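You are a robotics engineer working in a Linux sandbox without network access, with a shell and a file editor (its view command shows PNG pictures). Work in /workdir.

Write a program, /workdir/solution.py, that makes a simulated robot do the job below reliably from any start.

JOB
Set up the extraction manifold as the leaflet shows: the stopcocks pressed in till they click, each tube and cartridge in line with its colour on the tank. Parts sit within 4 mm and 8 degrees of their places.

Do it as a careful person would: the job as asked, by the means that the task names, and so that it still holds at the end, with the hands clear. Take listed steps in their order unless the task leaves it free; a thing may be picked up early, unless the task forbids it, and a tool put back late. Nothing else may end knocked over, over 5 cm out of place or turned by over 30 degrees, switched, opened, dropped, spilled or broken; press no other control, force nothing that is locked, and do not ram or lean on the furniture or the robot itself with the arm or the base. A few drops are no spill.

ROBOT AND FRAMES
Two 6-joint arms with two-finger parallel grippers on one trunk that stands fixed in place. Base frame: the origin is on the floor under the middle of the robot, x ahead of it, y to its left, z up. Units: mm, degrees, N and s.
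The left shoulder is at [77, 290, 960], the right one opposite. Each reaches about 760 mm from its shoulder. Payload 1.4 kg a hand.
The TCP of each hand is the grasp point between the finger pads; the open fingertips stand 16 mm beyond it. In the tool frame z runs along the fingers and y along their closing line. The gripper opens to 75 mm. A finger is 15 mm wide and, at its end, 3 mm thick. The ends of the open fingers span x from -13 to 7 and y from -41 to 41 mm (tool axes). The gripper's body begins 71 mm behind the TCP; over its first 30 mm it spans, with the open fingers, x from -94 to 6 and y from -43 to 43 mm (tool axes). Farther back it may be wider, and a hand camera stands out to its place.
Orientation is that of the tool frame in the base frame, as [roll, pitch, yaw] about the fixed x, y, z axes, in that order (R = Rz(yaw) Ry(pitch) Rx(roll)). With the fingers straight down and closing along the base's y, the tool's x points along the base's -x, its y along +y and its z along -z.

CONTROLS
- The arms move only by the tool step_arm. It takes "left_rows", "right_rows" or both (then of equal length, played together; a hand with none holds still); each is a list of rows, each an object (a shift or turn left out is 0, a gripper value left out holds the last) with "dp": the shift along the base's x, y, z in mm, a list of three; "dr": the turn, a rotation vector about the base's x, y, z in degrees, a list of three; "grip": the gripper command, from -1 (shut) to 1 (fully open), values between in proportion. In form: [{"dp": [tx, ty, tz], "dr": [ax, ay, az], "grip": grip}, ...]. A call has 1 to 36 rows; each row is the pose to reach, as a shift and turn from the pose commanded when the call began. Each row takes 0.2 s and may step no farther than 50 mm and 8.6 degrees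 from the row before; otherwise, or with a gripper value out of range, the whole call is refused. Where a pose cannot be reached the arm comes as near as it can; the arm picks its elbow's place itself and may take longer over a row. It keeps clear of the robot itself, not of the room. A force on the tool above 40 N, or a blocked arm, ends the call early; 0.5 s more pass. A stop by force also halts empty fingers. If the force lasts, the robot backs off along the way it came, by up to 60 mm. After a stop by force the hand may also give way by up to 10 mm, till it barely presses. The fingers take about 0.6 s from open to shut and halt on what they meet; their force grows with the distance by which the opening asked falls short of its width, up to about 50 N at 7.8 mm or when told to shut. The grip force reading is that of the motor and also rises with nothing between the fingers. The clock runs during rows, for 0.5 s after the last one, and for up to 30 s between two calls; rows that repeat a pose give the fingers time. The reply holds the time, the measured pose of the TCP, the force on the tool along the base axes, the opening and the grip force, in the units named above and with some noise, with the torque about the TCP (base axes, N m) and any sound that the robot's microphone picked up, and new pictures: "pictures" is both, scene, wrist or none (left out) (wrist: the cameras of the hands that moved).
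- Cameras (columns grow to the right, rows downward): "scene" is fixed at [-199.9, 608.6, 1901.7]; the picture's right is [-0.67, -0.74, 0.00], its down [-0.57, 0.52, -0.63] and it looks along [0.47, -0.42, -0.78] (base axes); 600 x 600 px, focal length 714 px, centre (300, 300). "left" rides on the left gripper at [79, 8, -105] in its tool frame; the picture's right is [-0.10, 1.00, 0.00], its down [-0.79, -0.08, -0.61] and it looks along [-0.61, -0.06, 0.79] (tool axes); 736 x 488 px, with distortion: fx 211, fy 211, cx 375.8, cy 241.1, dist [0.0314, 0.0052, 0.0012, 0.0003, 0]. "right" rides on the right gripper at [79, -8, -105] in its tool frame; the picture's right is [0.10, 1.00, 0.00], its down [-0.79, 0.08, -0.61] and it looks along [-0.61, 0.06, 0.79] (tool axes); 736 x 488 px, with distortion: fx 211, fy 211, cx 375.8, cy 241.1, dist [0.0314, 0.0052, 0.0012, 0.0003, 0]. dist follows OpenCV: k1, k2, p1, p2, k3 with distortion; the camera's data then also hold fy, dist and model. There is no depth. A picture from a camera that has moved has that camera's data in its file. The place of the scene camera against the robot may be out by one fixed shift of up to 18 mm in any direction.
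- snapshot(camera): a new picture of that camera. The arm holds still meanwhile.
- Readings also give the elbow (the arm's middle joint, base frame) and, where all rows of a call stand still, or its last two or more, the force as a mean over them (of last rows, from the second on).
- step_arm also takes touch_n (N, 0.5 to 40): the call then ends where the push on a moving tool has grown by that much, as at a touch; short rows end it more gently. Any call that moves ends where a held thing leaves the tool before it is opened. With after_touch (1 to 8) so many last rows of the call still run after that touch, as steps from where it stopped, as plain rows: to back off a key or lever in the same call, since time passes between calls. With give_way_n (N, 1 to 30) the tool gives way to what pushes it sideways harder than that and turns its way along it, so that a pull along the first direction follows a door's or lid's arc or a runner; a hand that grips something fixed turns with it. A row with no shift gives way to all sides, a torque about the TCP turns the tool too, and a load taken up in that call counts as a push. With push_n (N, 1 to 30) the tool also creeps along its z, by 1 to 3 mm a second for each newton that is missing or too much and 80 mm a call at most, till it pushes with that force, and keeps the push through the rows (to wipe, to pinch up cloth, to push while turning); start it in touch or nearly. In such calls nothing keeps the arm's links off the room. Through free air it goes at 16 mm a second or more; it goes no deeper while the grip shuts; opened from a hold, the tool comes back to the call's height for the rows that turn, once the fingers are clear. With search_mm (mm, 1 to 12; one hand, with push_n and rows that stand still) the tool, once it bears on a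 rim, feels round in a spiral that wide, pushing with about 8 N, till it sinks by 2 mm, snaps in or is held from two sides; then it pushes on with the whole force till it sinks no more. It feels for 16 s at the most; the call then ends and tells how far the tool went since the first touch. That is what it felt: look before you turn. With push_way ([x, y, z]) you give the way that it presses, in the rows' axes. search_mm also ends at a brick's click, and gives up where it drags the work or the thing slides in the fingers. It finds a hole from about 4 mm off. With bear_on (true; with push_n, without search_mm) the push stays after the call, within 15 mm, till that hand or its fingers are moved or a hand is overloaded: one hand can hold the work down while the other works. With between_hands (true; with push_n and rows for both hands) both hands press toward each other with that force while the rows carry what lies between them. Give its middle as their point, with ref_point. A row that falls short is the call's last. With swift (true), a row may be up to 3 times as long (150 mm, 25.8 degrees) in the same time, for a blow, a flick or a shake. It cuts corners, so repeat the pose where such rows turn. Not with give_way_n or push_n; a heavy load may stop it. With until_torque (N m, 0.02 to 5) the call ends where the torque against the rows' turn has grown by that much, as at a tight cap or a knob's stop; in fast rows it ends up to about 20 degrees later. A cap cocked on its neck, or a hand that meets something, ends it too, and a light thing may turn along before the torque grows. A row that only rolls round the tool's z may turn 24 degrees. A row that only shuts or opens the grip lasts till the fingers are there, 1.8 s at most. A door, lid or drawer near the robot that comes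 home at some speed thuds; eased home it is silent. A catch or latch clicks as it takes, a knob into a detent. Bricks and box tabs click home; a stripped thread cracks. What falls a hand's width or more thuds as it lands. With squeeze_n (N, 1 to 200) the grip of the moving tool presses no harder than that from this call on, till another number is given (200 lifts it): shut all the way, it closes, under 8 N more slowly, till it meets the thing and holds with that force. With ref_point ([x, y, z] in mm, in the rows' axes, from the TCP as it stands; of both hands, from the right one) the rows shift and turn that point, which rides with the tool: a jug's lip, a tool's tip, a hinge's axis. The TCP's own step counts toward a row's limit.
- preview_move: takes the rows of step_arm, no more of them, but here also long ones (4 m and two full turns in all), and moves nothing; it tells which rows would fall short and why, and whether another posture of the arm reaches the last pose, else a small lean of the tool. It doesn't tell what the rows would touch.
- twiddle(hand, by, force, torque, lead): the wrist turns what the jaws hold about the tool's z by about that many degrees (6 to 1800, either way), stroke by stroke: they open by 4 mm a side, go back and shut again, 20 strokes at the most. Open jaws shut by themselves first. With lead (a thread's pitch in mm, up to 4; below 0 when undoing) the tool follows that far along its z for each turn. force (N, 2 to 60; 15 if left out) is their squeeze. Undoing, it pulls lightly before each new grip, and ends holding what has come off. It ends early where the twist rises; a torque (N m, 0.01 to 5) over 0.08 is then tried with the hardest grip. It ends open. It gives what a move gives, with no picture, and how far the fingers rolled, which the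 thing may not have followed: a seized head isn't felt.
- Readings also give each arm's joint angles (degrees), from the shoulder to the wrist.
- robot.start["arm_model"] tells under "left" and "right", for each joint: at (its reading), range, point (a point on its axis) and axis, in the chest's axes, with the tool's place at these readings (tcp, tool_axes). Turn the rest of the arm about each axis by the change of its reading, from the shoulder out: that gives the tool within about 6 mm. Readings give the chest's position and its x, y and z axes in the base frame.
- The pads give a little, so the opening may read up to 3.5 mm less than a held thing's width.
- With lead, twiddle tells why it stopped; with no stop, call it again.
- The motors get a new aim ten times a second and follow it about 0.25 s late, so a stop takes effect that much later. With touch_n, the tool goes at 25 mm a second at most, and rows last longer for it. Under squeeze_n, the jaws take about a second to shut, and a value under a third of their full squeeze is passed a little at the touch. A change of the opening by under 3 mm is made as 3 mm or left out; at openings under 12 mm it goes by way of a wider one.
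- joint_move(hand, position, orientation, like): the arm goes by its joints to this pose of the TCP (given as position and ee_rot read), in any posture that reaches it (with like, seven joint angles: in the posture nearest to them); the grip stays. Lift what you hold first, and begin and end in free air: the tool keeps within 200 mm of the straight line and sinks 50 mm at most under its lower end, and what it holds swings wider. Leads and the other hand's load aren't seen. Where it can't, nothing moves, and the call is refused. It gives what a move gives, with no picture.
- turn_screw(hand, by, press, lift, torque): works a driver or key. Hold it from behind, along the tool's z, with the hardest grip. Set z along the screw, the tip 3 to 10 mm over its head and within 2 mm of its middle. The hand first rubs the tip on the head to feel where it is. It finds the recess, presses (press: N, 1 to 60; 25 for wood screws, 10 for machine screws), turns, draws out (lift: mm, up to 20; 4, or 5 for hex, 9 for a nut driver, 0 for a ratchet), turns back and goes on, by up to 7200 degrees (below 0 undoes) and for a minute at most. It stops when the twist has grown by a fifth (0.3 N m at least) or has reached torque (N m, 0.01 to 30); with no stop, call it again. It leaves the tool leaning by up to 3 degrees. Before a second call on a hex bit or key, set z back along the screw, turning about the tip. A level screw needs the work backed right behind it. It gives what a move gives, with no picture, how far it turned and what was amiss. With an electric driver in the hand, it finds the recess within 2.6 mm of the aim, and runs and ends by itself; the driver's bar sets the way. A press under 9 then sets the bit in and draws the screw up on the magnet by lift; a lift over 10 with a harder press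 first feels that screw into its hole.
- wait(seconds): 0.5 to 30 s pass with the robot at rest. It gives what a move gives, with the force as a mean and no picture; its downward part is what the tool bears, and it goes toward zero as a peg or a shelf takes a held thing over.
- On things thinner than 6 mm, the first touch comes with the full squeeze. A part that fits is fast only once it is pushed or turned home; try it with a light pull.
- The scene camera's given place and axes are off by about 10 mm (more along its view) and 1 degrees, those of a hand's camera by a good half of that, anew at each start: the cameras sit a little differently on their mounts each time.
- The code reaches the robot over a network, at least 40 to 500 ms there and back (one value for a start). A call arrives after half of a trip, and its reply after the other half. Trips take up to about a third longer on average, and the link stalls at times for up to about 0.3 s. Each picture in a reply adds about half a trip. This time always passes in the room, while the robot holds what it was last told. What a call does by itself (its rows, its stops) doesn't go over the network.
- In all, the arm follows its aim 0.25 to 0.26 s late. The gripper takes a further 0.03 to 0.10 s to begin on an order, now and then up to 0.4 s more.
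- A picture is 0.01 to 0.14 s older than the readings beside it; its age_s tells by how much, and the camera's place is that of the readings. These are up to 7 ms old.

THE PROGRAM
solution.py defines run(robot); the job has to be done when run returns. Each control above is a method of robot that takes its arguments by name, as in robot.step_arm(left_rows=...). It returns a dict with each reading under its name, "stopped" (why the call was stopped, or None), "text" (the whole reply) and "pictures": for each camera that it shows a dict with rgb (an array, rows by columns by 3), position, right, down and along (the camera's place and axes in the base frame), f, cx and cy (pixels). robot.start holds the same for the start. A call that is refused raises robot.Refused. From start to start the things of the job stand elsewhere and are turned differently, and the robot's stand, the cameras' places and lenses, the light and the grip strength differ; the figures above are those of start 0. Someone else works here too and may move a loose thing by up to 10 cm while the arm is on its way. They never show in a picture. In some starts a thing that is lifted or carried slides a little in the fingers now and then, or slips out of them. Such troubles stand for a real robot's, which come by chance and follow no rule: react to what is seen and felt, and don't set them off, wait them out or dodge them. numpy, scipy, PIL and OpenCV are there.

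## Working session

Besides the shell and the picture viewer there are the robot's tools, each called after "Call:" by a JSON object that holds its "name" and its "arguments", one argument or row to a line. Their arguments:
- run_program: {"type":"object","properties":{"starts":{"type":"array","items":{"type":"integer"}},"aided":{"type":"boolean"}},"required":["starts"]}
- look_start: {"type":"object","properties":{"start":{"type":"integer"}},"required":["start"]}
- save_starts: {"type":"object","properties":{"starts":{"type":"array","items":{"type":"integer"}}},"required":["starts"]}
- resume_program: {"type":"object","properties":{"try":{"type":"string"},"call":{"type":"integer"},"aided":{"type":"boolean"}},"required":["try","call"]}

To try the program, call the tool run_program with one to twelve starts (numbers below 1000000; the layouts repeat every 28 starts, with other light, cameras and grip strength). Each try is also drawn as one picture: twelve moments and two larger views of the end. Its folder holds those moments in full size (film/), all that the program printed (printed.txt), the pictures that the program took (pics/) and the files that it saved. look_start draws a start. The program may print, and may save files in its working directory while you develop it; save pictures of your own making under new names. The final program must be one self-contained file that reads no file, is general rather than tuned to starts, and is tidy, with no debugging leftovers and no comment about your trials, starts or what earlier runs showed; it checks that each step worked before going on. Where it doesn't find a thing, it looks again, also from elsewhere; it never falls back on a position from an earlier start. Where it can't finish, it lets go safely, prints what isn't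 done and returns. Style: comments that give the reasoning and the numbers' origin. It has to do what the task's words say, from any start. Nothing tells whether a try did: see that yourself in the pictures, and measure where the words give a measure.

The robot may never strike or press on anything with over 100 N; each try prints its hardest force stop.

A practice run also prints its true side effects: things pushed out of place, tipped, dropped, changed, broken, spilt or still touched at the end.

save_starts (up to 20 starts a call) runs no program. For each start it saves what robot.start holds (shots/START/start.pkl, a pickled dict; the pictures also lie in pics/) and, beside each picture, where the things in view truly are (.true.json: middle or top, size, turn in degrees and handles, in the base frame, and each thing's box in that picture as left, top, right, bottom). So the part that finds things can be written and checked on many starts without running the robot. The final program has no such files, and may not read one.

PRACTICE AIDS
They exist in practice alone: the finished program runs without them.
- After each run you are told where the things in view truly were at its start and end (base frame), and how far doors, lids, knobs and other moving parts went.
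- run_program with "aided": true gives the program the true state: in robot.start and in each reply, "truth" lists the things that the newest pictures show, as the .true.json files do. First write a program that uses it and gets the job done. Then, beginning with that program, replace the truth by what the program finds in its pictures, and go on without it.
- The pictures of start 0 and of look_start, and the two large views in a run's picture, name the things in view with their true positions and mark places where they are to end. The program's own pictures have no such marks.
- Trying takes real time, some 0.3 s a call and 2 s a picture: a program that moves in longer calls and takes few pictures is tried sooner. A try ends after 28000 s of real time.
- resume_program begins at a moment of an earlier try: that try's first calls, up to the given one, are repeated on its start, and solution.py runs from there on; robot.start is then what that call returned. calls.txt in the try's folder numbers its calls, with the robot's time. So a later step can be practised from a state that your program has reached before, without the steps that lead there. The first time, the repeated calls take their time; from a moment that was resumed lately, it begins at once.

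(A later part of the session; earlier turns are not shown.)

```bash
cd /workdir; sed -n 1,300p src/d_world.py
```

```text
# ---------------------------------------------------------------- what is known, and how well

class Belief:
    """All that is not known exactly, as the mean and covariance of one Kalman filter."""

    def __init__(self):
        self.mean, self.cov = np.zeros(0), np.zeros((0, 0))

    def add(self, sigmas):
        self.cov = block_diag(self.cov, np.diag(np.square(sigmas)))
        self.mean = np.r_[self.mean, np.zeros(len(sigmas))]
        return slice(len(self.mean) - len(sigmas), len(self.mean))

    def loosen(self, slot, sigmas):
        self.cov[slot, slot] += np.diag(np.square(sigmas))

    def fade(self, slot, keep, sigmas):
        """Keeps that share of what is known of a slot and fills up with fresh doubt."""
        self.mean[slot] *= keep
        self.cov[slot] *= keep
        self.cov[:, slot] *= keep
        self.loosen(slot, np.sqrt(1 - keep ** 2) * np.array(sigmas))


class Arm:
    """Where an arm's tool and camera truly are, given its readings.

    The readings are off by a shifted base, an offset in each joint, a sag that grows with each joint's load, and a
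    small rest that changes as the arm moves. The filter learns all of these from the pictures."""

    REST = [0.6] * 3 + [0.1] * 3
    SOFTNESS = np.array([0, 0.03, 0.03, 0.35, 0.9, 0])     # degrees per N m
    STIFFNESS = np.array([200, 350, 200, 10, 10, 10])      # N m per radian by which a motor is kept from its aim
    MASSES = np.array([1.2, 0.85, 0.46, 0.35, 0.75])       # kg: upper arm, forearm, two wrist links, hand

    def __init__(self, belief, name, start):
        self.belief, self.name = belief, name
        model = start["arm_model"][name]
        self.joints = [k for k, (low, high) in enumerate(model["range"]) if high > low]
        self.zero, self.limits, points, axes = (np.array(model[key], float)[self.joints]
                                                for key in ("at", "range", "point", "axis"))
        chest = frame(start["chest position"], np.transpose(start["chest axes"]))
        self.points, self.axes = apply(chest, points), unit(axes) @ chest[:3, :3].T
        self.home = chest @ frame(model["tcp"], np.transpose(model["tool_axes"]))
        self.base = belief.add([8, 5, 8, 0.4, 1, 0.2])
        self.offsets = belief.add([1.2, 1.2, 1.2, 2.6, 1.8, 3])
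        self.softness = belief.add([0.001, 0.02, 0.02, 0.1, 0.4, 0.001])
        self.mount = belief.add([4, 4, 7, 0.5, 0.5, 0.5])
        self.rest = belief.add(self.REST)
        self.bloom = belief.add([0.15])     # pixels by which light spreads over an edge
        self.held, self.load = None, 0.0
        self.greys = []                     # the table's colour in each of its pictures
        self.reading = self.placed_for = self.last = None
        self.read(start)

    def read(self, reply):
        turn = Rotation.from_euler("xyz", reply[self.name + "_ee_rot"], degrees=True).as_rotvec(degrees=True)
        reading = pose(reply[self.name + "_position"], turn)
        if self.reading is not None:
            step = difference(reading, self.reading)
            # Gear play turns over within the first millimetres of a move; the remainder changes with the posture.
            travel = norm(step[:3]) + 4 * norm(step[3:])
            self.belief.fade(self.rest, np.exp(-0.02 - 0.2 * np.tanh(travel / 4) - travel / 150), self.REST)
        self.reading = reading
        self.angles = np.array(reply[self.name + "_joint angles"], float)[self.joints]
        self.width = reply[self.name + "_width"]
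        self.force = np.array(reply.get(self.name + "_mean force", reply[self.name + "_force"]))
        data = (reply.get("pictures") or {}).get(self.name)
        if data:
            self.lens = inverse(reading) @ frame(data["position"], np.transpose([data[k] for k in ("right", "down", "along")]))

    def links(self, angles):
        """For rows of joint angles: the tool's pose, and a point and the axis of each joint."""
        turns = pose(self.points, (angles - self.zero)[..., None] * self.axes) @ pose(-self.points)
        for k in range(1, 6):
            turns[:, k] = turns[:, k - 1] @ turns[:, k]
        axes = np.einsum("nkij,kj->nki", turns[..., :3, :3], self.axes)
        return turns[:, 5] @ self.home, np.einsum("nkij,kj->nki", turns[..., :3, :3], self.points) + turns[..., :3, 3], axes

    def torques(self, angles):
        tool, points, axes = self.links(angles)
        centres = np.concatenate([(points[:, 1:4] + points[:, 2:5]) / 2, points[:, 5:],
                                  apply(tool, [(-44, 0, -110), (0, 0, 0)])], 1)
        weights = -9.81e-3 * np.outer(np.r_[self.MASSES, self.load], Z)
        moments = np.cross(centres[:, None] - points[:, :, None], weights)
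        return np.einsum("njlk,njk,jl->nj", moments, axes, np.triu(np.ones((6, 6)), -1))

    def true_angles(self, angles):
        mean = self.belief.mean
        return angles + mean[self.offsets] + (self.SOFTNESS + mean[self.softness]) * self.torques(angles)

    def stand(self):
        return moved(pose(self.points[0]), self.belief.mean[self.base]) @ pose(-self.points[0])

    def error(self, angles):
        """What turns a read pose into the true one, at rows of joint angles."""
        return self.stand() @ self.links(self.true_angles(angles))[0] @ inverse(self.links(angles)[0])

    def place(self):
        """The tool's true pose, and its twist per unit of each unknown."""
        state = np.r_[self.belief.mean, self.angles, self.reading.ravel(), self.load].tobytes()
        if state != self.placed_for:
            angles, stand = self.angles[None], self.stand()
            _, points, axes = self.links(self.true_angles(angles))
            points, spins = apply(stand, points[0]), np.radians(axes[0] @ stand[:3, :3].T)
            T = moved(self.error(angles)[0] @ self.reading, self.belief.mean[self.rest])
            rate = np.zeros((6, len(self.belief.mean)))
            rate[:, self.base] = twists(points[0], np.eye(3))
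            rate[:, self.offsets] = np.hstack([np.cross(points, spins), spins]).T
            rate[:, self.softness] = rate[:, self.offsets] * self.torques(angles)
            rate[:, self.rest] = twists(T[:3, 3], np.eye(3))
            self.placed_for, self.placed = state, (T, rate)
        return self.placed[0].copy(), self.placed[1].copy()

    def pose(self):
        return self.place()[0]

    def camera(self):
        T, rate = self.place()
        T = T @ self.lens @ pose(*self.belief.mean[self.mount].reshape(2, 3))
        rate[:, self.mount] = twists(T[:3, 3], T)
        return T, rate

    def solve(self, goals):
        """The joint angles that bring the true tool to each goal, and by how many mm each is missed."""
        angles = np.tile(self.angles, (len(goals), 1))
        scale = np.array([1, 1, 1, 3.5, 3.5, 3.5])      # a degree counts as its arc at the hand's length
        for k in range(24):
            if k in (0, 12):
                wanted = inverse(self.error(angles)) @ goals
            tool, points, axes = self.links(angles)
            miss = difference(wanted, tool) * scale
            rate = np.concatenate([np.cross(np.radians(axes), tool[:, None, :3, 3] - points), axes], 2) * scale
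            step = np.linalg.solve(rate @ rate.swapaxes(1, 2) + 0.02 * np.eye(6), rate @ miss[..., None])[..., 0]
            step *= np.minimum(1, 20 / (np.abs(step).max(1, keepdims=True) + 1e-9))
            # Ten degrees are kept spare at each joint's ends, for steering and for a part that has swung in the fingers.
            angles = np.clip(angles + step, self.limits[:, 0] + 10, self.limits[:, 1] - 10)
        return angles, norm(miss, axis=1)

    def slack(self, goals):
        """By how many mm the arm is short of full stretch at each goal. Minus infinity beyond a joint's range."""
        angles, miss = self.solve(goals)
        tool, points, _ = self.links(angles)
        wrists = (inverse(self.error(angles)) @ goals @ inverse(tool) @ pose(points[:, 3]))[:, :3, 3]
        slack = norm(np.diff(self.points[1:4], axis=0), axis=1).sum() - norm(wrists - points[:, 1], axis=1)
        return np.where((miss < 1) | (slack < 3), slack, -np.inf)


class Thing:
    """A rigid thing that rests on the table, on another thing, or in a hand."""

    def __init__(self, world, name, shape, play=0.0):
        self.belief, self.name, self.shape = world.belief, name, shape
        self.play = play        # how many mm a touch may shift it on what it rests on
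        self.slot = self.belief.add([0.02] * 6)
        self.parent, self.local = None, np.eye(4)
        self.found = False
        self.whereabouts = []   # while it is not found: where it may be, as arguments of put
        self.small = len(shape.marks) == 1              # mostly white or clear, and told by its one coloured piece
        self.votes = np.zeros((len(shape.marks), 3))    # how blue, green and yellow its marks have looked
        world.things.append(self)

    def put(self, parent, local, sigmas):
        """Expects it at that pose on the parent, give or take that many mm and degrees along its own axes."""
        self.parent, self.local = parent, local
        self.belief.fade(self.slot, 0, sigmas)

    def turn_frame(self, turn):
        """Turns the frame of a round thing about its axis. Its doubt is much the same every way round."""
        self.local = self.local @ pose(*self.belief.mean[self.slot].reshape(2, 3)) @ turn
        self.belief.mean[self.slot] = 0
        axes = block_diag(turn[:3, :3], turn[:3, :3])
        self.belief.cov[self.slot] = axes.T @ self.belief.cov[self.slot]
        self.belief.cov[:, self.slot] = self.belief.cov[:, self.slot] @ axes

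    def loosen(self, sigmas):
        self.belief.loosen(self.slot, sigmas)

    def jolt(self):
        """Allows for a touch, which may have shifted it and all that it rests on."""
        self.loosen(self.play * np.array([1, 1, 0.1, 0.05, 0.05, 0.5]))
        if isinstance(self.parent, Thing):
            self.parent.jolt()

    def place(self):
        T, rate = self.parent.place() if self.parent else (np.eye(4), np.zeros((6, len(self.belief.mean))))
        expected = T @ self.local
        T = expected @ pose(*self.belief.mean[self.slot].reshape(2, 3))
        rate[:, self.slot] = twists(T[:3, 3], expected)
        return T, rate

    def pose(self):
        T = self.local @ pose(*self.belief.mean[self.slot].reshape(2, 3))
        return self.parent.pose() @ T if self.parent else T

    def lose(self):
        """Gives up its place. Someone may have moved it by up to 100 mm, on the table or onto a board."""
        T = self.pose()
        level = pose(np.r_[T[:2, 3], TABLE + MAT / 2], heading_of(T[:3, 0]) * Z)
        self.whereabouts.insert(0, (None, level, [55, 55, 4, 1, 1, 20]))
        self.put(None, T, [0.02] * 6)
        self.found = False

    def carrier(self):
        """The arm that it moves with, if any."""
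        return self.parent.carrier() if isinstance(self.parent, Thing) else self.parent

    def colour(self, mark=0):
        return self.votes[mark].argmax()

    def known(self):
        return self.found and (not isinstance(self.parent, Thing) or self.parent.known())


class World:
    """Fits the things' outlines to the pictures, and thereby the arms' errors too."""

    def __init__(self):
        self.belief, self.things = Belief(), []
        self.random = np.random.default_rng(0)

    def obstacles(self, *but):
        """Shape and pose of all that is known, but for these things and the things of these hands."""
        return [(thing.shape, thing.pose()) for thing in self.things
                if thing.known() and thing not in but and thing.carrier() not in but]

    def hidden(self, eye, points, owners):
        """Which points, each on the thing with that index, cannot be seen from the eye."""
        hidden = np.zeros(len(points), bool)
        for index, thing in enumerate(self.things):
            if thing.known():
                back = inverse(thing.pose())
                hidden |= thing.shape.hides(apply(back, eye), apply(back, points), np.where(owners == index, -0.3, 0.5))
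        return hidden

    def outlines(self, camera, picture, things):
        """For the edge points that the camera should see: owner, place, pixel, normal, tone, and how many pixels
        each moves along its normal per mm."""
        eye, back = camera[:3, 3], inverse(camera)
        rows = [np.zeros((0, 11))]
        for thing in things:
            T = thing.pose()
            own = thing.shape.outline(apply(inverse(T), eye))
            rows.append(np.column_stack([apply(T, own[:, :3]), own[:, 3:6] @ T[:3, :3].T, own[:, 6:9] @ T[:3, :3].T,
                                         own[:, 9], np.full(len(own), self.things.index(thing))]))
        rows = np.vstack(rows)
        seen = apply(back, rows[:, :3])
        # Beyond 480 mm the parts are too few pixels wide to tell one edge from the next.
        rows = rows[(seen[:, 2] > 30) & (norm(seen, axis=1) < 480) & picture.shows(picture.pixels(seen))]
        rows = rows[~self.hidden(eye, rows[:, :3], rows[:, 10])]
        places = rows[:, :3]
        pixels = picture.pixels(apply(back, places))
        slopes = np.stack([(picture.pixels(apply(back, places + 0.1 * axis)) - pixels) / 0.1 for axis in (X, Y, Z)], 2)
        normals = unit(np.einsum("nij,nj->ni", slopes, rows[:, 3:6]))[:, ::-1] * (1, -1)
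        normals *= np.sign(np.einsum("ni,nij,nj->n", normals, slopes, rows[:, 6:9]))[:, None]
        return rows[:, 10].astype(int), places, pixels, normals, rows[:, 9].astype(int), np.einsum("ni,nij->nj", normals, slopes)

    def fit(self, arm, picture, things, prior, widest):
        """One update of the filter, iterated from the present mean with a narrowing search for each edge.

        Returns the new covariance and, for each thing, how many edge points were due and how many agree."""
        belief = self.belief
        information = inverse(belief.cov)
        for narrowing in (1, 0.8, 0.55, 0.35, 0.2, 0.1, 0.1):
            camera, camera_rate = arm.camera()
            owners, places, pixels, normals, tones, slopes = self.outlines(camera, picture, things)
            total, pull, tally = information.copy(), information @ (prior - belief.mean), {}
            for index in np.unique(owners):
                thing, own = self.things[index], owners == index
                rate = np.vstack([thing.place()[1] - camera_rate, np.eye(len(prior))[arm.bloom]])
                rows = np.column_stack([slopes[own], np.cross(places[own], slopes[own]), np.ones(own.sum())])
                doubt = np.sqrt(((rows @ (rate @ belief.cov @ rate.T)) * rows).sum(1))
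                spread = np.hypot(np.minimum(1.3 * doubt, widest) * narrowing, 0.8)
                offsets, rows[:, 6] = picture.find_edges(pixels[own], normals[own], tones[own], spread)
                misses = np.nan_to_num(offsets - rows[:, 6] * belief.mean[arm.bloom], nan=1e3)
                noise = np.hypot(0.5 * spread, 0.2 * norm(slopes[own], axis=1))
                # A thing's edge points share their errors: together they count as 30 at the most.
                weights = min(1, 30 / own.sum()) / (1 + (misses / noise) ** 2 / 2) ** 2 / noise ** 2
                total += rate.T @ (rows.T * weights @ rows) @ rate
                pull += rate.T @ (rows.T @ (weights * misses))
                telling = (tones[own] == VIVID) | (not thing.small)
                tally[thing] = (telling.sum(), (np.abs(misses) < 2 * noise)[telling].sum())
            belief.mean = belief.mean + np.linalg.solve(total, pull)
        cov = inverse(total)
        return (cov + cov.T) / 2, tally

    def doubt(self, arm, thing):
        """The shift and turn of a thing against a camera, per unit of each unknown, and their covariance."""
        T, rate = thing.place()
        rate = np.linalg.solve(twists(T[:3, 3], np.eye(3)), rate - arm.camera()[1])
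        return rate, rate @ self.belief.cov @ rate.T

    def best_step(self, arm, picture, things, slot, steps, usual=np.inf):
        """Tries out steps of a slot's unknowns that are too long for the fit, which would catch on the wrong edges.

        Returns the one that suits the picture best, the less so the more it exceeds the usual length, and whether
        it does so far better than staying."""
        camera, camera_rate = arm.camera()
        _, places, pixels, normals, tones, slopes = self.outlines(camera, picture, things)
        if len(places) < 15:
```

```bash
cd /workdir; sed -n 300,530p src/d_world.py
```

```text
        if len(places) < 15:
            return np.zeros(6), False
        rows = np.column_stack([slopes, np.cross(places, slopes)]) @ (things[0].place()[1] - camera_rate)[:, slot]
        steps = np.vstack([np.zeros(6), steps])
        shifts = steps @ rows.T
        support = picture.support(pixels, normals, tones, shifts)
        lengths = norm(steps, axis=1)
        best = (support - 0.1 * lengths - (lengths / usual) ** 2).argmax()
        # What is within a pixel, the fit finds by itself.
        return steps[best], support[best] > 1.2 * support[(shifts ** 2).mean(1) < 1].max() + 4

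    def absorb(self, arm, picture, skip):
        """Learns from all the standing things whose outlines can be foreseen well. Returns the share of each that agrees."""
        belief, eye, shares = self.belief, arm.camera()[0][:3, 3], {}
        things = [thing for thing in self.things if thing.known() and not thing.carrier() and thing not in skip and
                  np.sqrt(np.trace(self.doubt(arm, thing)[1][:3, :3])) < 0.04 * norm(thing.pose()[:3, 3] - eye)]
        # After a long move the arm is some 2 mm, and up to 6 mm, from where it is thought to be.
        step, called_for = self.best_step(arm, picture, things, arm.rest, grid(*[np.arange(-6, 7.0)] * 3, [0], [0], [0]), 2)
        if called_for:
            belief.mean[arm.rest] += step
            belief.cov[arm.rest, arm.rest] += np.outer(step, step) / 9 + np.diag([0.4] * 3 + [0] * 3)
        prior, things = belief.mean, things + [arm.fingers]
        while True:
            belief.mean = prior
            cov, tally = self.fit(arm, picture, things, prior, 8)
            shares.update({thing: agree / due for thing, (due, agree) in tally.items() if due >= 10})
            # What has been moved would only mislead: fit again without it.
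            astray = [thing for thing in things if shares.get(thing, 1) < 0.35]
            if not astray:
                belief.cov = cov
                return shares
            things = [thing for thing in things if thing not in astray]

    def follow(self, part, arms):
        """Fits a held part to these arms' last pictures.

        A poor fit means that it has slid, or swung on touching something. Then a fan of such slips is tried as well."""
        belief, results = self.belief, []
        part.slacken(0.3)
        mean, cov, slips = belief.mean, belief.cov, part.slips()
        turns = [(swing, 0) for swing in range(-15, 16, 5)] + [(0, -4), (0, 4)] * part.keyed
        for slip in [None] + [(down, 0, *turn) for down in (0, 4, 9) for turn in turns]:
            belief.mean, belief.cov, counts = mean.copy(), cov.copy(), np.zeros(2)
            if slip:
                belief.mean[part.slot] += slip @ slips
                part.slacken(2.5, 1.5, 2)
                part.loosen([0.4, 0.4, 0.4, 1, 1, 2 * part.keyed])
            for arm in arms:
                belief.cov, tally = self.fit(arm, arm.last, [part], belief.mean, 8)
                counts += tally.get(part, (0, 0))
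            due, agree = counts
            if not slip:
                usual = due + 10
            # A slip has to fit clearly better than none, and the more so the greater it is.
            odds = 0.08 + 0.005 * np.abs(slip).sum() if slip else 0
            results.append(((agree - due / 2) / usual - odds, belief.mean, belief.cov))
            if not slip and agree > 0.7 * due:
                break
        _, belief.mean, belief.cov = max(results, key=lambda result: result[0])

    def family(self, thing):
        return [thing] + [member for child in self.things if child.parent is thing and child.found
                          for member in self.family(child)]

    def guesses(self, arm, picture, thing, count):
        """The poses within its doubt at which a thing's marks suit the picture best, in the camera's frame."""
        T, back = thing.pose(), inverse(arm.camera()[0])
        marks = [(apply(inverse(T) @ member.pose(), place), look, sign)
                 for member in self.family(thing) for place, look, sign in member.shape.marks]
        kinds = [(look, sign) for _, look, sign in marks]
        maps = {look: cv2.GaussianBlur(picture.looks[look], (0, 0), 1.5) for look, _ in kinds}
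        root = np.linalg.cholesky(self.doubt(arm, thing)[1])

        def score(draws):
            poses, total = (back @ moved(T, draws @ root.T))[:, :3], -0.002 * (draws ** 2).sum(1)
            for place, look, sign in marks:
                pixels = picture.pixels(poses @ np.r_[place, 1])
                column, row = np.clip(pixels.round(), 0, picture.size - 1).astype(int).T
                total += sign * np.where(picture.shows(pixels), maps[look][row, column], 0.3) / kinds.count((look, sign)) ** 0.5
            return total

        draws = self.random.uniform(-2, 2, (count, 6))
        draws = draws[np.argsort(-score(draws))[:600]]
        # Each of the best climbs by itself, so that a row's likeness to itself one place on cannot win.
        for size in np.geomspace(8, 1, 12):
            trials = draws + self.random.normal(size=(12,) + draws.shape) * np.minimum(
                size * np.array([1, 1, 1, 0.5, 0.5, 0.5]) / np.diag(root), 0.5) * (np.arange(12) > 0)[:, None, None]
            scores = score(trials.reshape(-1, 6)).reshape(12, -1)
            draws = trials[scores.argmax(0), np.arange(len(draws))]
        steps, best = (draws @ root.T)[np.argsort(-scores.max(0))], []
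        while len(steps) and len(best) < 3:
            best.append(back @ moved(T, steps[0]))
            steps = steps[norm((steps - steps[0]) * (1, 1, 0.3, 0.3, 0.3, 1), axis=1) > 10]
        return best

    def search(self, arm, picture, thing, count=150000):
        """Looks for a thing anywhere within its doubt. Returns whether it was found."""
        belief, was_found = self.belief, thing.found
        prior, results = belief.mean, []
        thing.found = True
        for guess in self.guesses(arm, picture, thing, count):
            belief.mean = prior
            for _ in range(3):
                rate, cov = self.doubt(arm, thing)
                belief.mean = belief.mean + belief.cov @ rate.T @ np.linalg.solve(
                    cov, difference(arm.camera()[0] @ guess, thing.pose()))
            # The marks place it to within some 5 mm; its edges do the rest.
            for size in (5, 3, 2, 1):
                steps = self.random.normal(size=(3000, 6)) * size * (1, 1, 1, 0.4, 0.4, 0.4)
                belief.mean[thing.slot] += self.best_step(arm, picture, self.family(thing), thing.slot, steps)[0]
            cov, tally = self.fit(arm, picture, self.family(thing), prior, 2.5)
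            due, agree = np.sum([(0, 0)] + list(tally.values()), 0)
            results.append((agree - (0.4 * due + 2 if thing.small else 0.55 * due + 8), belief.mean, cov))
        surplus, mean, cov = max(results, key=lambda result: result[0])
        belief.mean, belief.cov, thing.found = (mean, cov, True) if surplus > 0 else (prior, belief.cov, was_found)
        return surplus > 0

    def seek(self, arm, picture, thing):
        """Searches round a thing's place or, if that is not known, at each of its whereabouts."""
        if thing.found:
            return self.search(arm, picture, thing)
        for place in thing.whereabouts:
            thing.put(*place)
            if self.search(arm, picture, thing):
                return True
        return False

    def see(self, arm, data):
        picture, back = Picture(data), inverse(arm.camera()[0])
        table = apply(back, grid(np.arange(330, 660, 15.0), np.arange(-400, 450, 15.0), [TABLE]))
        pixels = picture.pixels(table)
        pixels = pixels[picture.shows(pixels) & (table[:, 2] > 0)]
        if len(pixels) > 100 or not arm.greys:
            arm.greys.append(np.median(picture.sample(pixels[None])[0], 0))
        # The exposure changes from picture to picture, the cast does not. The boards are as red as the table.
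        picture.classify(np.median([grey / grey[0] for grey in arm.greys], 0) * arm.greys[-1][0])
        return picture

    def read_marks(self, arm, picture):
        """Notes the colours of the labels and the bands. Returns for each small part in view whether its colour shows."""
        camera, shown = arm.camera()[0], {}
        marks = [(thing, index, look, apply(thing.pose(), place)) for thing in self.things if thing.known()
                 for index, (place, look, sign) in enumerate(thing.shape.marks) if sign > 0 and look in (RED, COLOURED)]
        places = np.reshape([mark[3] for mark in marks], (-1, 3))
        pixels = picture.pixels(apply(inverse(camera), places))
        # The marks lie inside their parts, so the line of sight is tested from 10 mm beside them on.
        sights = camera[:3, 3] - places
        nearer = places + 10 * sights / norm(sights * (1, 1, 0.35), axis=1, keepdims=True)
        clear = picture.shows(pixels) & ~self.hidden(camera[:3, 3], nearer, np.full(len(places), -1))
        for k in np.flatnonzero(clear):
            (thing, index, look, place), (column, row) = marks[k], pixels[k].round().astype(int)
            red, green, blue = picture.rgb[row, column]
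            # Yellow has half a lead in green and green half a lead in yellow, so the greatest lead tells all three.
            leads = np.array([2 * blue - red - green, 2 * green - red - blue, red + green - 2 * blue])
            thing.votes[index] += leads / (red + green + blue + 40) * (150 / norm(place - camera[:3, 3])) ** 2
            if thing.small:
                shown[thing] = picture.looks[look if look == RED else thing.colour(),
                                             row - 2:row + 3, column - 2:column + 3].max() > 0.7
        return shown


class Hunt:
    """The search for a small part that has fallen and may lie any way up, in all the pictures taken since."""

    def __init__(self, world, part, spot):
        self.world, self.part, self.views = world, part, []
        (self.mark, look, _), = part.shape.marks
        self.look = look if look == RED else part.colour()
        # From the bench's front edge to the leaflet, and up to the top of the lid.
        self.places = grid(np.arange(280, 650, 4.0), spot[1] + np.arange(-280, 281, 4.0), TABLE + np.arange(2, 160, 4.0))

    def add(self, picture, camera):
        """Maps what is pale and what has the part's colour: above 0 in small patches, below 0 where there is none,
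        and 0 in large areas and wherever something known may account for it or hide it."""
        # A tube's milky glass is but a third lighter than the table.
        pale = np.clip(((picture.rgb / picture.GREY).min(2) - 1.1) / 0.3, 0, 1)
        pale, colour = (cv2.GaussianBlur(look, (0, 0), 1) - 0.6 * cv2.GaussianBlur(look, (0, 0), 15) - 0.4
                        for look in (pale, picture.looks[self.look]))
        for shape, T in self.world.obstacles():
            coloured = any(look <= COLOURED and sign > 0 for _, look, sign in shape.marks)
            for hull, _, opaque in shape.solids:
                seen = apply(inverse(camera) @ T, hull.points)
                if opaque and apply(T, hull.points)[:, 2].max() > TABLE + MAT + 3 and seen[:, 2].min() > 20:
                    outline = cv2.convexHull(picture.pixels(seen).round().astype(np.int32))
                    mask = cv2.dilate(cv2.fillConvexPoly(np.zeros(pale.shape, np.uint8), outline, 1), None) > 0
                    # A colour in front of something white still counts.
                    pale[mask], colour[mask] = 0, 0 if coloured else colour[mask].clip(0)
        self.views.append((picture, camera, np.array([pale, colour])))

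    def readings(self, places, layers):
        """For each view, its eye and what its maps have at these places: layer 0 for pale, 1 for the colour."""
        for picture, camera, maps in self.views:
            pixels = picture.pixels(apply(inverse(camera), places))
            column, row = np.moveaxis(np.clip(pixels.round(), 0, picture.size - 1).astype(int), -1, 0)
            yield camera[:3, 3], picture.shows(pixels) * maps[layers, row, column]

    def score(self, poses, count):
        """How much of the maps the part would cover in these poses, reckoned on so many patches of it."""
        shape = self.part.shape
        points, normals, solids = shape.patches(count, self.world.random)
        places, layers = apply(poses, points), (solids == 0).astype(int)
        # A patch counts by the area that it turns to the eye. The coloured piece counts as much as all the rest.
        cover = sum(values * (unit(apply(inverse(poses), [eye]))[:, 0] @ normals.T).clip(0)
                    for eye, values in self.readings(places, layers)) @ (1 / np.bincount(layers)[layers]) / len(self.views)
        # The true pose covers some 0.1. Beside that: it is inside nothing, it rests low, most likely it lies level,
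        # and it hardly stands on its head.
        spine = np.outer(np.linspace(12, shape.corners()[:, 2].max(), 6), Z)
        return (cover + 0.005 * clearance(poses, spine, self.world.obstacles(), 4)
                - 0.0002 * places[..., 2].mean(1) + 0.01 * np.exp(-(poses[:, 2, 2] / 0.1) ** 2) - 0.04 * (poses[:, 2, 2] < -0.6))

    def best(self):
        """Its likeliest pose, or None. Its colour is where lines of sight meet; from there ever fewer poses climb."""
        random, colour = self.world.random, sum(values for _, values in self.readings(self.places, 1))
        places = self.places[np.argsort(-colour)[:min((colour > 0.6).sum(), 1000)]]
        if not len(places):
            return None
        poses = pose(random.choice(places, 3000), Rotation.random(3000, random).as_rotvec(degrees=True))
        for count, size in zip(np.geomspace(3000, 10, 25).astype(int), np.geomspace(24, 1.5, 25)):
            steps = random.normal(size=(int(60 / count ** 0.5) + 2, count, 6)) * size * (0.13, 0.13, 0.13, 1, 1, 1)
            trials = moved(poses[:count], steps)
            # End for end it looks much the same, so that is tried too.
            trials[0], trials[-1] = poses[:count], trials[-1] @ pose(degrees=180 * Y)
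            scores = self.score(trials.reshape(-1, 4, 4) @ pose(-self.mark), int(4000 / count ** 0.5)).reshape(-1, count)
            poses = trials[scores.argmax(0), np.arange(count)][np.argsort(-scores.max(0))]
        return poses[0] @ pose(-self.mark)
```

```bash
cd /workdir; ls runs | tail -30 | tr '\n' ' '; cat dev/debug.py; sed -n '1,5p' runs/025_start12/log.txt | cut -c1-200; awk '$1>=340 && $1<=415' runs/025_start12/log.txt | grep -v " look \| see " | cut -c1-220 | head -120
```

```text
022_start4 022_start5 022_start6 022_start7 023_start0 023_start1 023_start2 023_start3 023_start4 023_start5 023_start6 023_start7 023_start8 023_start9 024_start0 024_start1 024_start2 024_start3 024_start4 024_start5 024_start6 024_start7 025_start10 025_start11 025_start12 025_start13 025_start14 025_start15 025_start8 025_start9 

# ======== development hooks
import pickle, time, os, traceback, builtins
np.set_printoptions(precision=1, suppress=True, linewidth=200)
_LOG = open("log.txt", "w"); _N = [0]; _T0 = time.time()
def _p(*w):
    builtins.print(_N[0], *[np.round(x, 1) if isinstance(x, (float, np.floating)) else x for x in w], file=_LOG, flush=True)
def print(*w):
    builtins.print(_N[0], *w); _p("!!", *w)
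class _Robot:
    def __init__(s, r): s.r = r; s.start = r.start; s.Refused = r.Refused; s.truth = None; s.calls = []
    def __getattr__(s, n):
        def call(**k):
            rep = getattr(s.r, n)(**k); _N[0] += 1
            if rep.get("truth"): s.truth = rep["truth"]
            extra = {a: b for a, b in rep.items() if not a.startswith(("left_", "right_", "chest", "left joints", "right joints", "stops so", "stopped in")) and a not in ("text", "pictures", "truth", "time_s", "taken") and b}
            if "pictures" not in k or extra:
                h = "left" if "left_rows" in k else "right"; rows = k.get(h + "_rows", [{"dp": [0], "dr": [0]}])
                _p("   ", n[:4], h[0], len(rows), np.array(rows[-1]["dp"]), np.array(rows[-1]["dr"]), {a: b for a, b in k.items() if "rows" not in a} or "", "->", rep[h + "_position"], "F", rep[h + "_force"], "w", rep[h + "_width"], rep[h + "_finger_force"], ("EXTRA", extra) if extra else "")
            s.calls.append((n, k, {a: b for a, b in rep.items() if a != "pictures"}))
            return rep
        return call
def _draw(W, arm, pic, k=2):
    im = cv2.resize((pic.rgb * 0.9).clip(0, 255).astype(np.uint8), None, fx=k, fy=k, interpolation=cv2.INTER_CUBIC)
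    for p in W.outlines(arm.camera()[0], pic, [t for t in W.things if t.known()])[2]:
        cv2.circle(im, tuple(int(round(a)) for a in (p + .5) * k - .5), 1, (255, 0, 255), -1)
    return im[::-1, ::-1, ::-1]
_PLAIN = (int, float, bool, str, np.ndarray, np.floating, np.integer, np.bool_, tuple, type(None))
def _state(W):
    ix = lambda p: None if p is None else W.things.index(p) if isinstance(p, Thing) else p.name
    return dict(mean=W.belief.mean.copy(), cov=W.belief.cov[np.triu_indices(len(W.belief.cov))],
                things=[(ix(t.parent), {k: (v.copy() if isinstance(v, np.ndarray) else v) for k, v in vars(t).items() if k in ("local", "found", "votes", "lying", "clicked", "fall")}) for t in W.things],
                seats=[{k: (ix(getattr(t, k).base), getattr(t, k).local, getattr(t, k).entry) for k in ("home", "seat", "goal") if getattr(t, k, None)} for t in W.things],
                where=[[(ix(p), l, s) for p, l, s in t.whereabouts] for t in W.things],
                arms={t.parent.name: {k: getattr(t.parent, k, None) for k in ("reading", "angles", "width", "load", "greys", "lens", "calibrated", "force")} for t in W.things if t.name == "fingers"})
_picture = Hand.picture
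def _picture2(self):
    pic = _picture(self)
    if DEBUG_STATE: st = _state(self.world); st["arm"] = self.name; pickle.dump(st, open("s%04d.pkl" % _N[0], "wb"))
    self._before = self.pose(); self._pic = pic; self._n = _N[0]
    return pic
Hand.picture = _picture2
_look = Hand.look
def _look2(self, *a, **k):
    held = self.other.held or self.held
    h0 = held and inverse(held.parent.pose()) @ held.pose()
    raw = {}; absorb = self.world.absorb
    self.world.absorb = lambda *a, **k: (raw.update(absorb(*a, **k)), dict(raw))[1]
    try: shares = _look(self, *a, **k); pic = self._pic
    finally: del self.world.absorb
    by = {}
    for t, v in raw.items(): by.setdefault(t.name[:5] + ("B" if "board" in t.name else "") + ("*" if t is held else ""), []).append(v)
    _p("  look", self.name[0], "jump", difference(self.pose(), self._before)[:3], " ".join("%s %.2f" % (n, np.median(v)) for n, v in by.items()))
    if DEBUG_PICS: cv2.imwrite("v%04d.jpg" % _N[0], _draw(self.world, self, pic), [cv2.IMWRITE_JPEG_QUALITY, 75])
    return shares
Hand.look = _look2
def _wrap(cls, name, tell):
    f = getattr(cls, name)
    def g(self, *a, **k):
        r = f(self, *a, **k); _p("*", name, *tell(self, r, *a)); return r
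    setattr(cls, name, g)
def _ht(T): return int(round(heading_of(T[:3, 2]))), int(round(np.degrees(np.arccos(-T[2, 2]))))
def _room(job, r, part, seat):
    ob = job.world.obstacles(part, *job.hands); sk = r[0].skin(part.girth + 6)
    return clearance(np.array([part.pose() @ r[1], raised(seat.pose() @ r[1], part.fall)]), sk, ob, 8)
_follow = World.follow
def _follow2(self, part, arms):
    g = pose(part.height * Z); T0 = inverse(part.parent.pose()) @ part.pose() @ g; n = []; fit = self.fit
    self.fit = lambda *a: (n.append(fit(*a)), n[-1])[1]
    try: _follow(self, part, arms)
    finally: del self.fit
    d = difference(inverse(part.parent.pose()) @ part.pose() @ g, T0)
    _p("  JUMP held" if norm(d[:3]) > 2 or norm(d[3:]) > 2.5 else "  follow", part.name, [tuple(int(v) for v in t.get(part, (0, 0))) for _, t in n[:len(arms)]], d)
    if DEBUG_PICS:
        for arm in arms: cv2.imwrite("v%04d.jpg" % arm._n, _draw(self, arm, arm.last), [cv2.IMWRITE_JPEG_QUALITY, 75])
World.follow = _follow2
_wrap(World, "search", lambda s, r, arm, pic, t, *a: (arm.name[0], t.name, r, t.pose()[:3, 3], heading_of(t.pose()[:3, 0])))
_wrap(Job, "plan", lambda s, r, parts, seat: (r[0].name, s.world.things.index(r[0]), r[1].name, _ht(r[2]), "seat" if r[0].goal is seat else ("turned", int(turn_of(inverse(seat.local) @ r[0].goal.local)[2])) if r[0].goal.base else ("lay", r[0].goal.local[:3, 3], int(heading_of(r[0].goal.local[:3, 2]))), "fall", r[0].fall, "room", _room(s, r[1:], r[0], r[0].goal), "slack", r[1].slack(np.array([r[0].pose() @ r[2], raised(r[0].goal.pose() @ r[2], seat.entry + 10)]))))
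_wrap(Hunt, "best", lambda s, r: (len(s.views), r is not None and (r[:3, 3], r[:3, 2].round(2).tolist(), r[:3, 1].round(2).tolist())))
_wrap(Job, "watch", lambda s, r, hand, *a: (hand.name, hand.pose()[:3, 3], _ht(hand.pose())))
_wrap(Job, "pick", lambda s, r, hand, part, grasp: (part.name, hand.width, difference(part.pose() @ grasp, hand.pose())))
_wrap(Job, "lower", lambda s, r, hand, T, entry, end, *a: (hand.held.name, float(end), difference(hand.held.pose(), T), hand.force))
_wrap(Hand, "press", lambda s, r, most: (s.held.clicked if most > 20 else "feel", max(c[2][s.name + "_force"][2] for c in s.robot.calls[-4:]), s.force))
def _off(s, part): return difference(part.pose(), part.seat.pose()) if part.seat and part.parent is part.seat.base else ""
_wrap(Job, "release", lambda s, r, hand, seat: ("lid", _off(s, s.lid), "rack", _off(s, s.rack), "real %.0f cpu %.0f" % (time.time() - _T0, time.process_time())))
_wrap(Job, "report", lambda s, r: ["\n     %s %s %s" % (p.name, p.pose()[:3, 3], _off(s, p)) for p in s.world.things if isinstance(p, Part)])
DEBUG_PICS = DEBUG_STATE = True
_run = run
def run(robot):
    r = _Robot(robot)
    try: _run(r)
    except Exception: _p(traceback.format_exc()); builtins.print(traceback.format_exc()[-400:])
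    finally:
        pickle.dump(({k: v for k, v in robot.start.items()}, r.calls), open("calls.pkl", "wb")); builtins.print("real %.0f" % (time.time() - _T0))
1     step r 8 [125.9 145.4 -29.6] [  0.5 -20.6   0.3]  -> [395.6, -299.3, 972.6] F [0.0, 0.3, -0.3] w 75.0 0.0 
3 * search r cartridge board True [ 427.1 -255.1  740. ] -89.5
3 * search r rack True [ 536.8 -255.3  748. ] -89.7
3 * search r tank True [535.3  90.1 740. ] -86.3
3   look r jump [-3.5  7.8  2.2] finge 1.00
340     step l 3 [ 0.4  0.2 -2.5] [ 0.1  0.  -0. ]  -> [550.0, 8.5, 926.7] F [0.1, 0.7, 1.2] w 10.5 57.2 
341     step l 3 [ 0.1  0.3 -2.5] [ 0.1  0.1 -0.1]  -> [549.8, 8.4, 923.2] F [0.8, -0.2, 0.9] w 10.5 56.8 
342     step l 3 [ 0.2  0.4 -2.5] [ 0.1  0.1 -0.1]  -> [550.7, 9.0, 920.8] F [-0.8, 0.8, 0.5] w 10.5 56.5 
343     step l 3 [-0.4 -0.1 -2.5] [-0.   0.2 -0. ]  -> [550.8, 8.6, 920.4] F [-0.6, 0.6, 2.8] w 10.5 57.2 
344     step l 3 [-0.5  0.2 -2.4] [ 0.   0.3 -0. ]  -> [551.5, 9.2, 919.9] F [-1.8, 2.0, 3.3] w 10.5 57.4 
345     step l 3 [-1.  -0.2 -2.4] [-0.   0.3 -0.1]  -> [550.9, 9.2, 918.6] F [-0.2, 1.2, 1.7] w 10.5 56.8 
346     step l 3 [0.  0.  4.1] [0. 0. 0.]  -> [551.0, 9.5, 919.1] F [-0.9, 0.6, -0.4] w 10.5 56.5 
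346 * lower stopcock 3.0 [ 1.1  0.5  6.6 -0.  -0.6  0.1] [-0.6  0.9 -0.9]
348   follow stopcock [(22, 16), (0, 0)] [ 0.5  0.  -0.5 -0.   1.3  0.6]
349     step l 5 [-6.1  3.3 -9.6] [ 1.4  2.2 -0.4]  -> [549.4, 9.8, 915.9] F [1.2, -0.9, 1.3] w 10.5 57.2 
350     step l 5 [-6.3  2.8 -9.5] [ 1.2  2.2 -0.5]  -> [549.2, 9.8, 914.0] F [2.1, -2.4, 4.8] w 10.5 56.4 
351     step l 5 [-3.6  0.7 -5.3] [ 0.4  1.2 -0.4]  -> [548.4, 8.7, 913.4] F [2.4, -1.4, 6.5] w 10.5 56.9 
352     step l 5 [-5.9  2.9 -8.1] [ 1.   2.  -0.4]  -> [547.4, 8.7, 912.1] F [0.6, 0.9, 6.4] w 10.5 56.8 
353     step l 5 [-7.6  4.9 -9.4] [ 1.5  2.4 -0.3]  -> [546.7, 9.6, 910.2] F [2.4, -0.8, 9.1] w 10.5 57.0 
354     step l 7 [ 29.3 -14.6  41.8] [ -5.5 -10.    2. ]  -> [549.4, 8.6, 917.1] F [0.7, -0.3, -0.2] w 10.5 57.2 
354 * press feel 9.1 [ 0.7 -0.3 -0.2]
356   follow stopcock [(22, 17), (0, 0)] [ 0.1 -0.1 -0.1 -0.7  0.7 -0.1]
357     step l 3 [ 1.   0.1 -2.7] [-0.2 -0.8 -0. ]  -> [549.4, 8.9, 916.0] F [0.7, -0.9, 1.3] w 10.5 57.1 
358     step l 3 [ 0.9 -0.1 -2.4] [-0.2 -0.7 -0. ]  -> [551.4, 9.6, 914.9] F [-1.0, 0.8, 2.2] w 10.5 56.7 
359     step l 3 [-0.7 -0.5 -1.7] [-0.1 -0.2 -0.1]  -> [551.1, 8.9, 914.3] F [-1.1, 0.7, 4.0] w 10.5 57.1 
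360     step l 3 [-0.5  0.  -1.2] [-0.1 -0.1 -0.1]  -> [552.1, 9.9, 914.1] F [0.6, -0.2, 3.7] w 10.3 57.4 
361     step l 3 [-1.3 -0.6 -1.3] [-0.   0.2 -0.1]  -> [552.3, 10.0, 913.9] F [-1.5, 1.8, 3.0] w 10.3 56.1 
362     step l 3 [-1.5 -0.7 -1.2] [-0.   0.4 -0.2]  -> [551.3, 8.0, 914.0] F [0.5, 0.7, 3.7] w 10.3 57.5 
363     step l 3 [-0.8  0.8 -1.3] [-0.   0.3 -0.1]  -> [551.8, 9.0, 913.6] F [0.5, -0.8, 4.5] w 10.3 57.1 
364     step l 3 [-1.2  0.1 -1. ] [ 0.   0.4 -0.1]  -> [551.7, 9.0, 913.9] F [1.0, -0.4, 3.3] w 10.3 57.2 
365     step l 3 [0.  0.  4.4] [0. 0. 0.]  -> [550.8, 8.6, 915.0] F [1.9, 0.1, 0.7] w 10.3 57.5 
365 * lower stopcock 0.8 [ 0.8 -0.8  2.9 -0.3 -0.6  0.2] [ 1.4  0.1 -0.2]
366     step l 2 [0. 0. 0.] [0. 0. 0.]  -> [546.3, 9.8, 909.2] F [-1.8, 1.0, -0.9] w 28.3 0.1 
367     step l 7 [-35.1   0.8  19. ] [0. 0. 0.]  -> [510.8, 8.4, 926.5] F [2.2, -2.1, -0.1] w 28.3 0.1 
367 * release lid [-1.6 -0.  -0.8 -0.1  0.1 -0.2] rack [-0.2 -0.6 -0.7 -0.1 -0.4  0.2] real 1297 cpu 202
369 !! Setback: the stopcock sits 1.5 mm and 99.1 degrees off
369 * plan stopcock 17 left (110, 55) seat fall 0 room [2.8 7.5] slack [45.6 33.2]
370     step r 15 [-214.3 -292.5   26.8] [ -2.4   6.4 -15.3]  -> [375.1, -437.8, 1002.4] F [0.8, -0.8, 1.0] w 74.8 0.0 
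371     step l 1 [ 0.   0.1 12. ] [-0. -0.  0.]  -> [510.0, 8.5, 937.0] F [0.2, 0.6, -1.7] w 28.3 0.1 
372     step l 13 [52.9  5.6  7.7] [  2.8   5.8 -76.5]  -> [563.0, 14.7, 947.8] F [-7.3, 1.0, -1.5] w 25.2 0.1 
374     step l 4 [ 0.2 -0.4 -8.3] [ 0.3  0.1 -0.5]  -> [563.0, 14.9, 939.1] F [3.0, -0.8, 1.4] w 25.2 0.0 
375     step l 3 [ 0.3 -0.4 -2.1] [ 0.  -0.2 -0.1]  -> [563.0, 14.6, 938.2] F [-0.5, 0.1, 1.3] w 25.2 0.0 
376     step l 6 [  0.4  -0.4 -31.1] [-0.  -0.3 -0.2]  -> [563.0, 14.2, 907.7] F [-0.1, -0.4, 0.3] w 25.2 0.0 
378     step l 2 [0. 0. 0.] [0. 0. 0.] {'squeeze_n': 200} -> [563.7, 14.4, 904.3] F [4.7, 0.1, 0.8] w 11.1 57.4 
379   follow stopcock [(0, 0)] [ 0. -0. -0. -0.  0.  0.]
379 * pick stopcock 11.1 [ 0.1 -0.5  1.8  0.2  0.  -0.1]
380     step l 8 [-0.1  0.2 45. ] [-0.  0. -0.]  -> [563.6, 14.1, 948.7] F [3.5, -0.4, -0.1] w 11.1 56.9 
381   JUMP held stopcock [(22, 17)] [-0.7 -0.2 -0.8  4.8  0.5  3.3]
382     step l 17 [ -4.1  -5.8 -22.3] [  1.1  -0.6 105.8]  -> [558.9, 8.1, 929.3] F [-4.4, 5.6, -0.8] w 11.1 57.1 
383     step r 15 [215.1 292.4 -26.2] [ 2.4 -6.3 15.3]  -> [588.2, -143.3, 977.2] F [-6.1, -2.4, -0.9] w 74.8 0.1 
383 * watch right [ 582.5 -144.6  972.7] (16, 35)
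385   follow stopcock [(22, 17), (18, 11)] [ 0.9  0.3 -0.3 -0.1  0.1 -0.2]
386     step l 5 [  0.9   1.5 -10.9] [ 0.7 -0.3 -0. ]  -> [559.8, 9.5, 916.6] F [-2.4, 1.3, -0.1] w 11.1 57.7 
388   follow stopcock [(22, 16), (17, 11)] [ 0.1  0.3 -0.1  0.1 -0.1 -0. ]
389     step l 3 [ 0.2 -0.2 -2.5] [-0.   0.1  0. ]  -> [559.9, 9.5, 915.5] F [-3.7, 2.6, 0.8] w 11.1 56.8 
390     step l 3 [ 0.3 -0.2 -2.5] [-0.  0.  0.]  -> [560.4, 9.3, 913.5] F [-1.2, 0.5, 0.5] w 11.1 57.0 
391     step l 3 [-0.1 -0.1 -2.5] [-0.  0.  0.]  -> [559.7, 9.4, 910.8] F [1.5, 0.0, 0.1] w 11.1 57.1 
392     step l 3 [ 0.4 -0.2 -2.5] [-0.1 -0.   0.1]  -> [560.6, 9.1, 908.6] F [-3.1, 2.6, 0.0] w 11.1 57.0 
393     step l 3 [-0.2 -0.  -2.5] [-0.  -0.  -0.1]  -> [560.7, 9.5, 904.8] F [2.5, -3.6, 1.6] w 11.1 56.7 
393 * lower stopcock 3.0 [ 0.6  0.6  1.7  0.2 -0.4  0.2] [ 3.1 -4.2  2.1]
395   follow stopcock [(22, 17), (12, 8)] [ 0.  -0.  -0.  -0.1 -0.1 -0.1]
395 * lower stopcock 0.8 [ 0.5  0.2  1.2  0.3 -0.5  0.4] [ 2.7 -3.1  1.3]
396     step l 5 [-0.7 -3.4 -3.1] [-0.9  0.5 -0.5]  -> [560.7, 9.3, 904.4] F [2.3, -2.6, 3.3] w 11.1 57.0 
397     step l 5 [-1.  -3.2 -3.1] [-0.9  0.6 -0.4]  -> [560.1, 7.7, 903.5] F [-2.8, 4.2, 1.3] w 11.1 57.3 
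398     step l 5 [ -9.4   5.7 -10. ] [ 1.7  3.3 -0.6]  -> [559.2, 8.2, 902.2] F [-0.3, 3.8, 4.4] w 11.1 57.0 
399     step l 5 [-7.1  3.7 -7.5] [ 1.   2.5 -0.5]  -> [558.8, 8.9, 900.8] F [-0.5, 0.2, 8.6] w 11.1 57.6 
400     step l 5 [-3.7  0.2 -4.4] [ 0.   1.4 -0.3]  -> [558.8, 8.9, 900.8] F [-0.3, 0.7, 9.5] w 11.1 57.4 ('EXTRA', {'left hand out of reach, approached as far as the arm can': 'row 2 (row 2: the arm would meet the other
401     step l 5 [-5.2  1.2 -5.6] [ 0.3  1.8 -0.4]  -> [558.8, 8.9, 900.8] F [0.5, -0.1, 8.4] w 11.1 56.6 ('EXTRA', {'left hand out of reach, approached as far as the arm can': 'row 2 (row 2: the arm would meet the other
402     step l 5 [-7.7  0.6 -8.2] [ 0.   2.6 -0.6]  -> [558.7, 8.9, 900.9] F [0.4, 0.2, 8.2] w 11.1 56.5 ('EXTRA', {'left hand out of reach, approached as far as the arm can': 'row 1 (row 1: the arm would meet the other 
403     step l 5 [-10.2   1.3  -9.9] [ 0.1  3.4 -0.6]  -> [558.7, 9.0, 900.9] F [0.5, 1.7, 8.7] w 11.1 57.0 ('EXTRA', {'left hand out of reach, approached as far as the arm can': 'row 1 (row 1: the arm would meet the oth
404     step l 5 [-12.3   3.2 -10.3] [ 0.4  3.9 -0.5]  -> [558.7, 9.0, 900.9] F [0.3, 1.0, 7.9] w 11.1 57.2 ('EXTRA', {'left hand out of reach, approached as far as the arm can': 'row 1 (row 1: the arm would meet the oth
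405     step l 5 [-15.9   3.2 -11.6] [ 0.2  4.9 -0.5]  -> [558.7, 9.0, 900.9] F [0.2, 0.0, 8.5] w 11.1 56.9 ('EXTRA', {'left hand out of reach, approached as far as the arm can': 'row 1 (row 1: the arm would meet the oth
406     step l 5 [-10.    1.4  -3.8] [-0.2  2.7  0.1]  -> [558.9, 9.2, 900.9] F [1.4, -1.3, 9.8] w 11.1 57.0 ('EXTRA', {'left hand out of reach, approached as far as the arm can': 'row 1 (row 1: the arm would meet the ot
407     step l 13 [ 83.3 -13.7  77.6] [ -1.4 -27.5   4.8]  -> [610.6, -1.9, 938.4] F [-0.7, -0.1, 0.2] w 11.1 56.6 ('EXTRA', {'left hand out of reach, approached as far as the arm can': 'row 9 (row 9: the arm would meet 
407 * press False 9.8 [-0.7 -0.1  0.2]
408     step l 2 [0. 0. 0.] [0. 0. 0.]  -> [611.5, -2.7, 939.9] F [-3.8, 2.9, -0.5] w 28.1 0.0 
409     step l 7 [-33.8 -15.4  14.5] [ 0.1 -0.   0. ]  -> [611.5, -2.7, 939.9] F [-2.9, 2.5, 0.0] w 28.1 0.1 ('EXTRA', {'left hand out of reach, approached as far as the arm can': 'row 1 (row 1: the arm would meet the ot
409 * release lid [-0.3 -0.8 -0.6 -0.   0.1  0.6] rack [-0.2 -0.6 -0.7 -0.1 -0.5  0.2] real 1422 cpu 217
411 !! Setback: the tank is not where it should be
412     step r 15 [-218.2 -297.    22.2] [ -2.3   6.2 -15.3]  -> [371.1, -442.3, 996.9] F [0.5, 0.0, -0.2] w 74.8 0.1 
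413     step r 1 [3.3 5.8 5.1] [ 0.2 -0.4  0.5]  -> [374.7, -437.6, 1002.2] F [-0.5, 0.0, -1.8] w 74.8 0.0 
414     step l 10 [-163.6   80.6   34.9] [ -6.   50.  -28.4]  -> [449.2, 77.7, 973.1] F [1.3, -0.5, -0.6] w 75.0 0.1 
415 * search l tank True [576.3  73.3 742.6] -81.2
```

```bash
cd /workdir; grep -l "out of reach, appro" runs/*/log.txt | while read f; do echo $f $(grep -c "out of reach, appro" $f) $(grep -m1 "out of reach, appro" $f | sed 's/ step.*approached as far as the arm can//' | cut -c1-200); done; ls runs | sed 's/_.*//' | uniq -c | tr '\n' ' '
```

```text
runs/016_start30/log.txt 24 922 ': 'row 1 (row 1: joint 4 at its end (1 is at the shoulder); short by 6.0 mm and 1.0 degrees)'})
runs/019_start48/log.txt 1 52 ': "row 1 (row 1: the arm can't take that pose from this posture; short by 0.0 mm and 4.0 degrees)"})
runs/021_start124/log.txt 2 62 ': 'row 5 (row 5: the arm would meet the other arm; short by 7.0 mm and 0.0 degrees)'})
runs/024_start0/log.txt 7 246 ': "row 2 (row 2: the arm would meet the robot's body; short by 5.0 mm and 0.0 degrees)"})
runs/024_start1/log.txt 1 207 ': 'row 6 (row 6: joint 4 at its end (1 is at the shoulder); short by 14.0 mm and 1.0 degrees)'})
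runs/024_start2/log.txt 92 380 ': 'row 4 (row 4: joint 5 at its end (1 is at the shoulder); short by 2.0 mm and 3.0 degrees)'})
runs/024_start3/log.txt 122 335 ': 'row 13 (row 13: the arm would meet the other arm; short by 15.0 mm and 2.0 degrees)'})
runs/025_start12/log.txt 12 81 ': 'row 5 (row 5: the arm would meet the other arm; short by 8.0 mm and 0.0 degrees)'})
runs/025_start14/log.txt 1 142 ': 'row 7 (row 7: joint 4 at its end (1 is at the shoulder); short by 5.0 mm and 0.0 degrees)'})
runs/025_start15/log.txt 24 254 ': 'row 17 (row 17: the arm would meet the other arm; short by 15.0 mm and 1.0 degrees)'})
runs/025_start8/log.txt 1 112 ': 'row 7 (row 7: joint 4 at its end (1 is at the shoulder); short by 6.0 mm and 0.0 degrees)'})
runs/025_start9/log.txt 2 184 ': 'row 8 (row 8: joint 4 at its end (1 is at the shoulder); short by 9.0 mm and 0.0 degrees)'})
      3 016       1 017       1 018       1 019      12 020      12 021       8 022      10 023       8 024       8 025 
```

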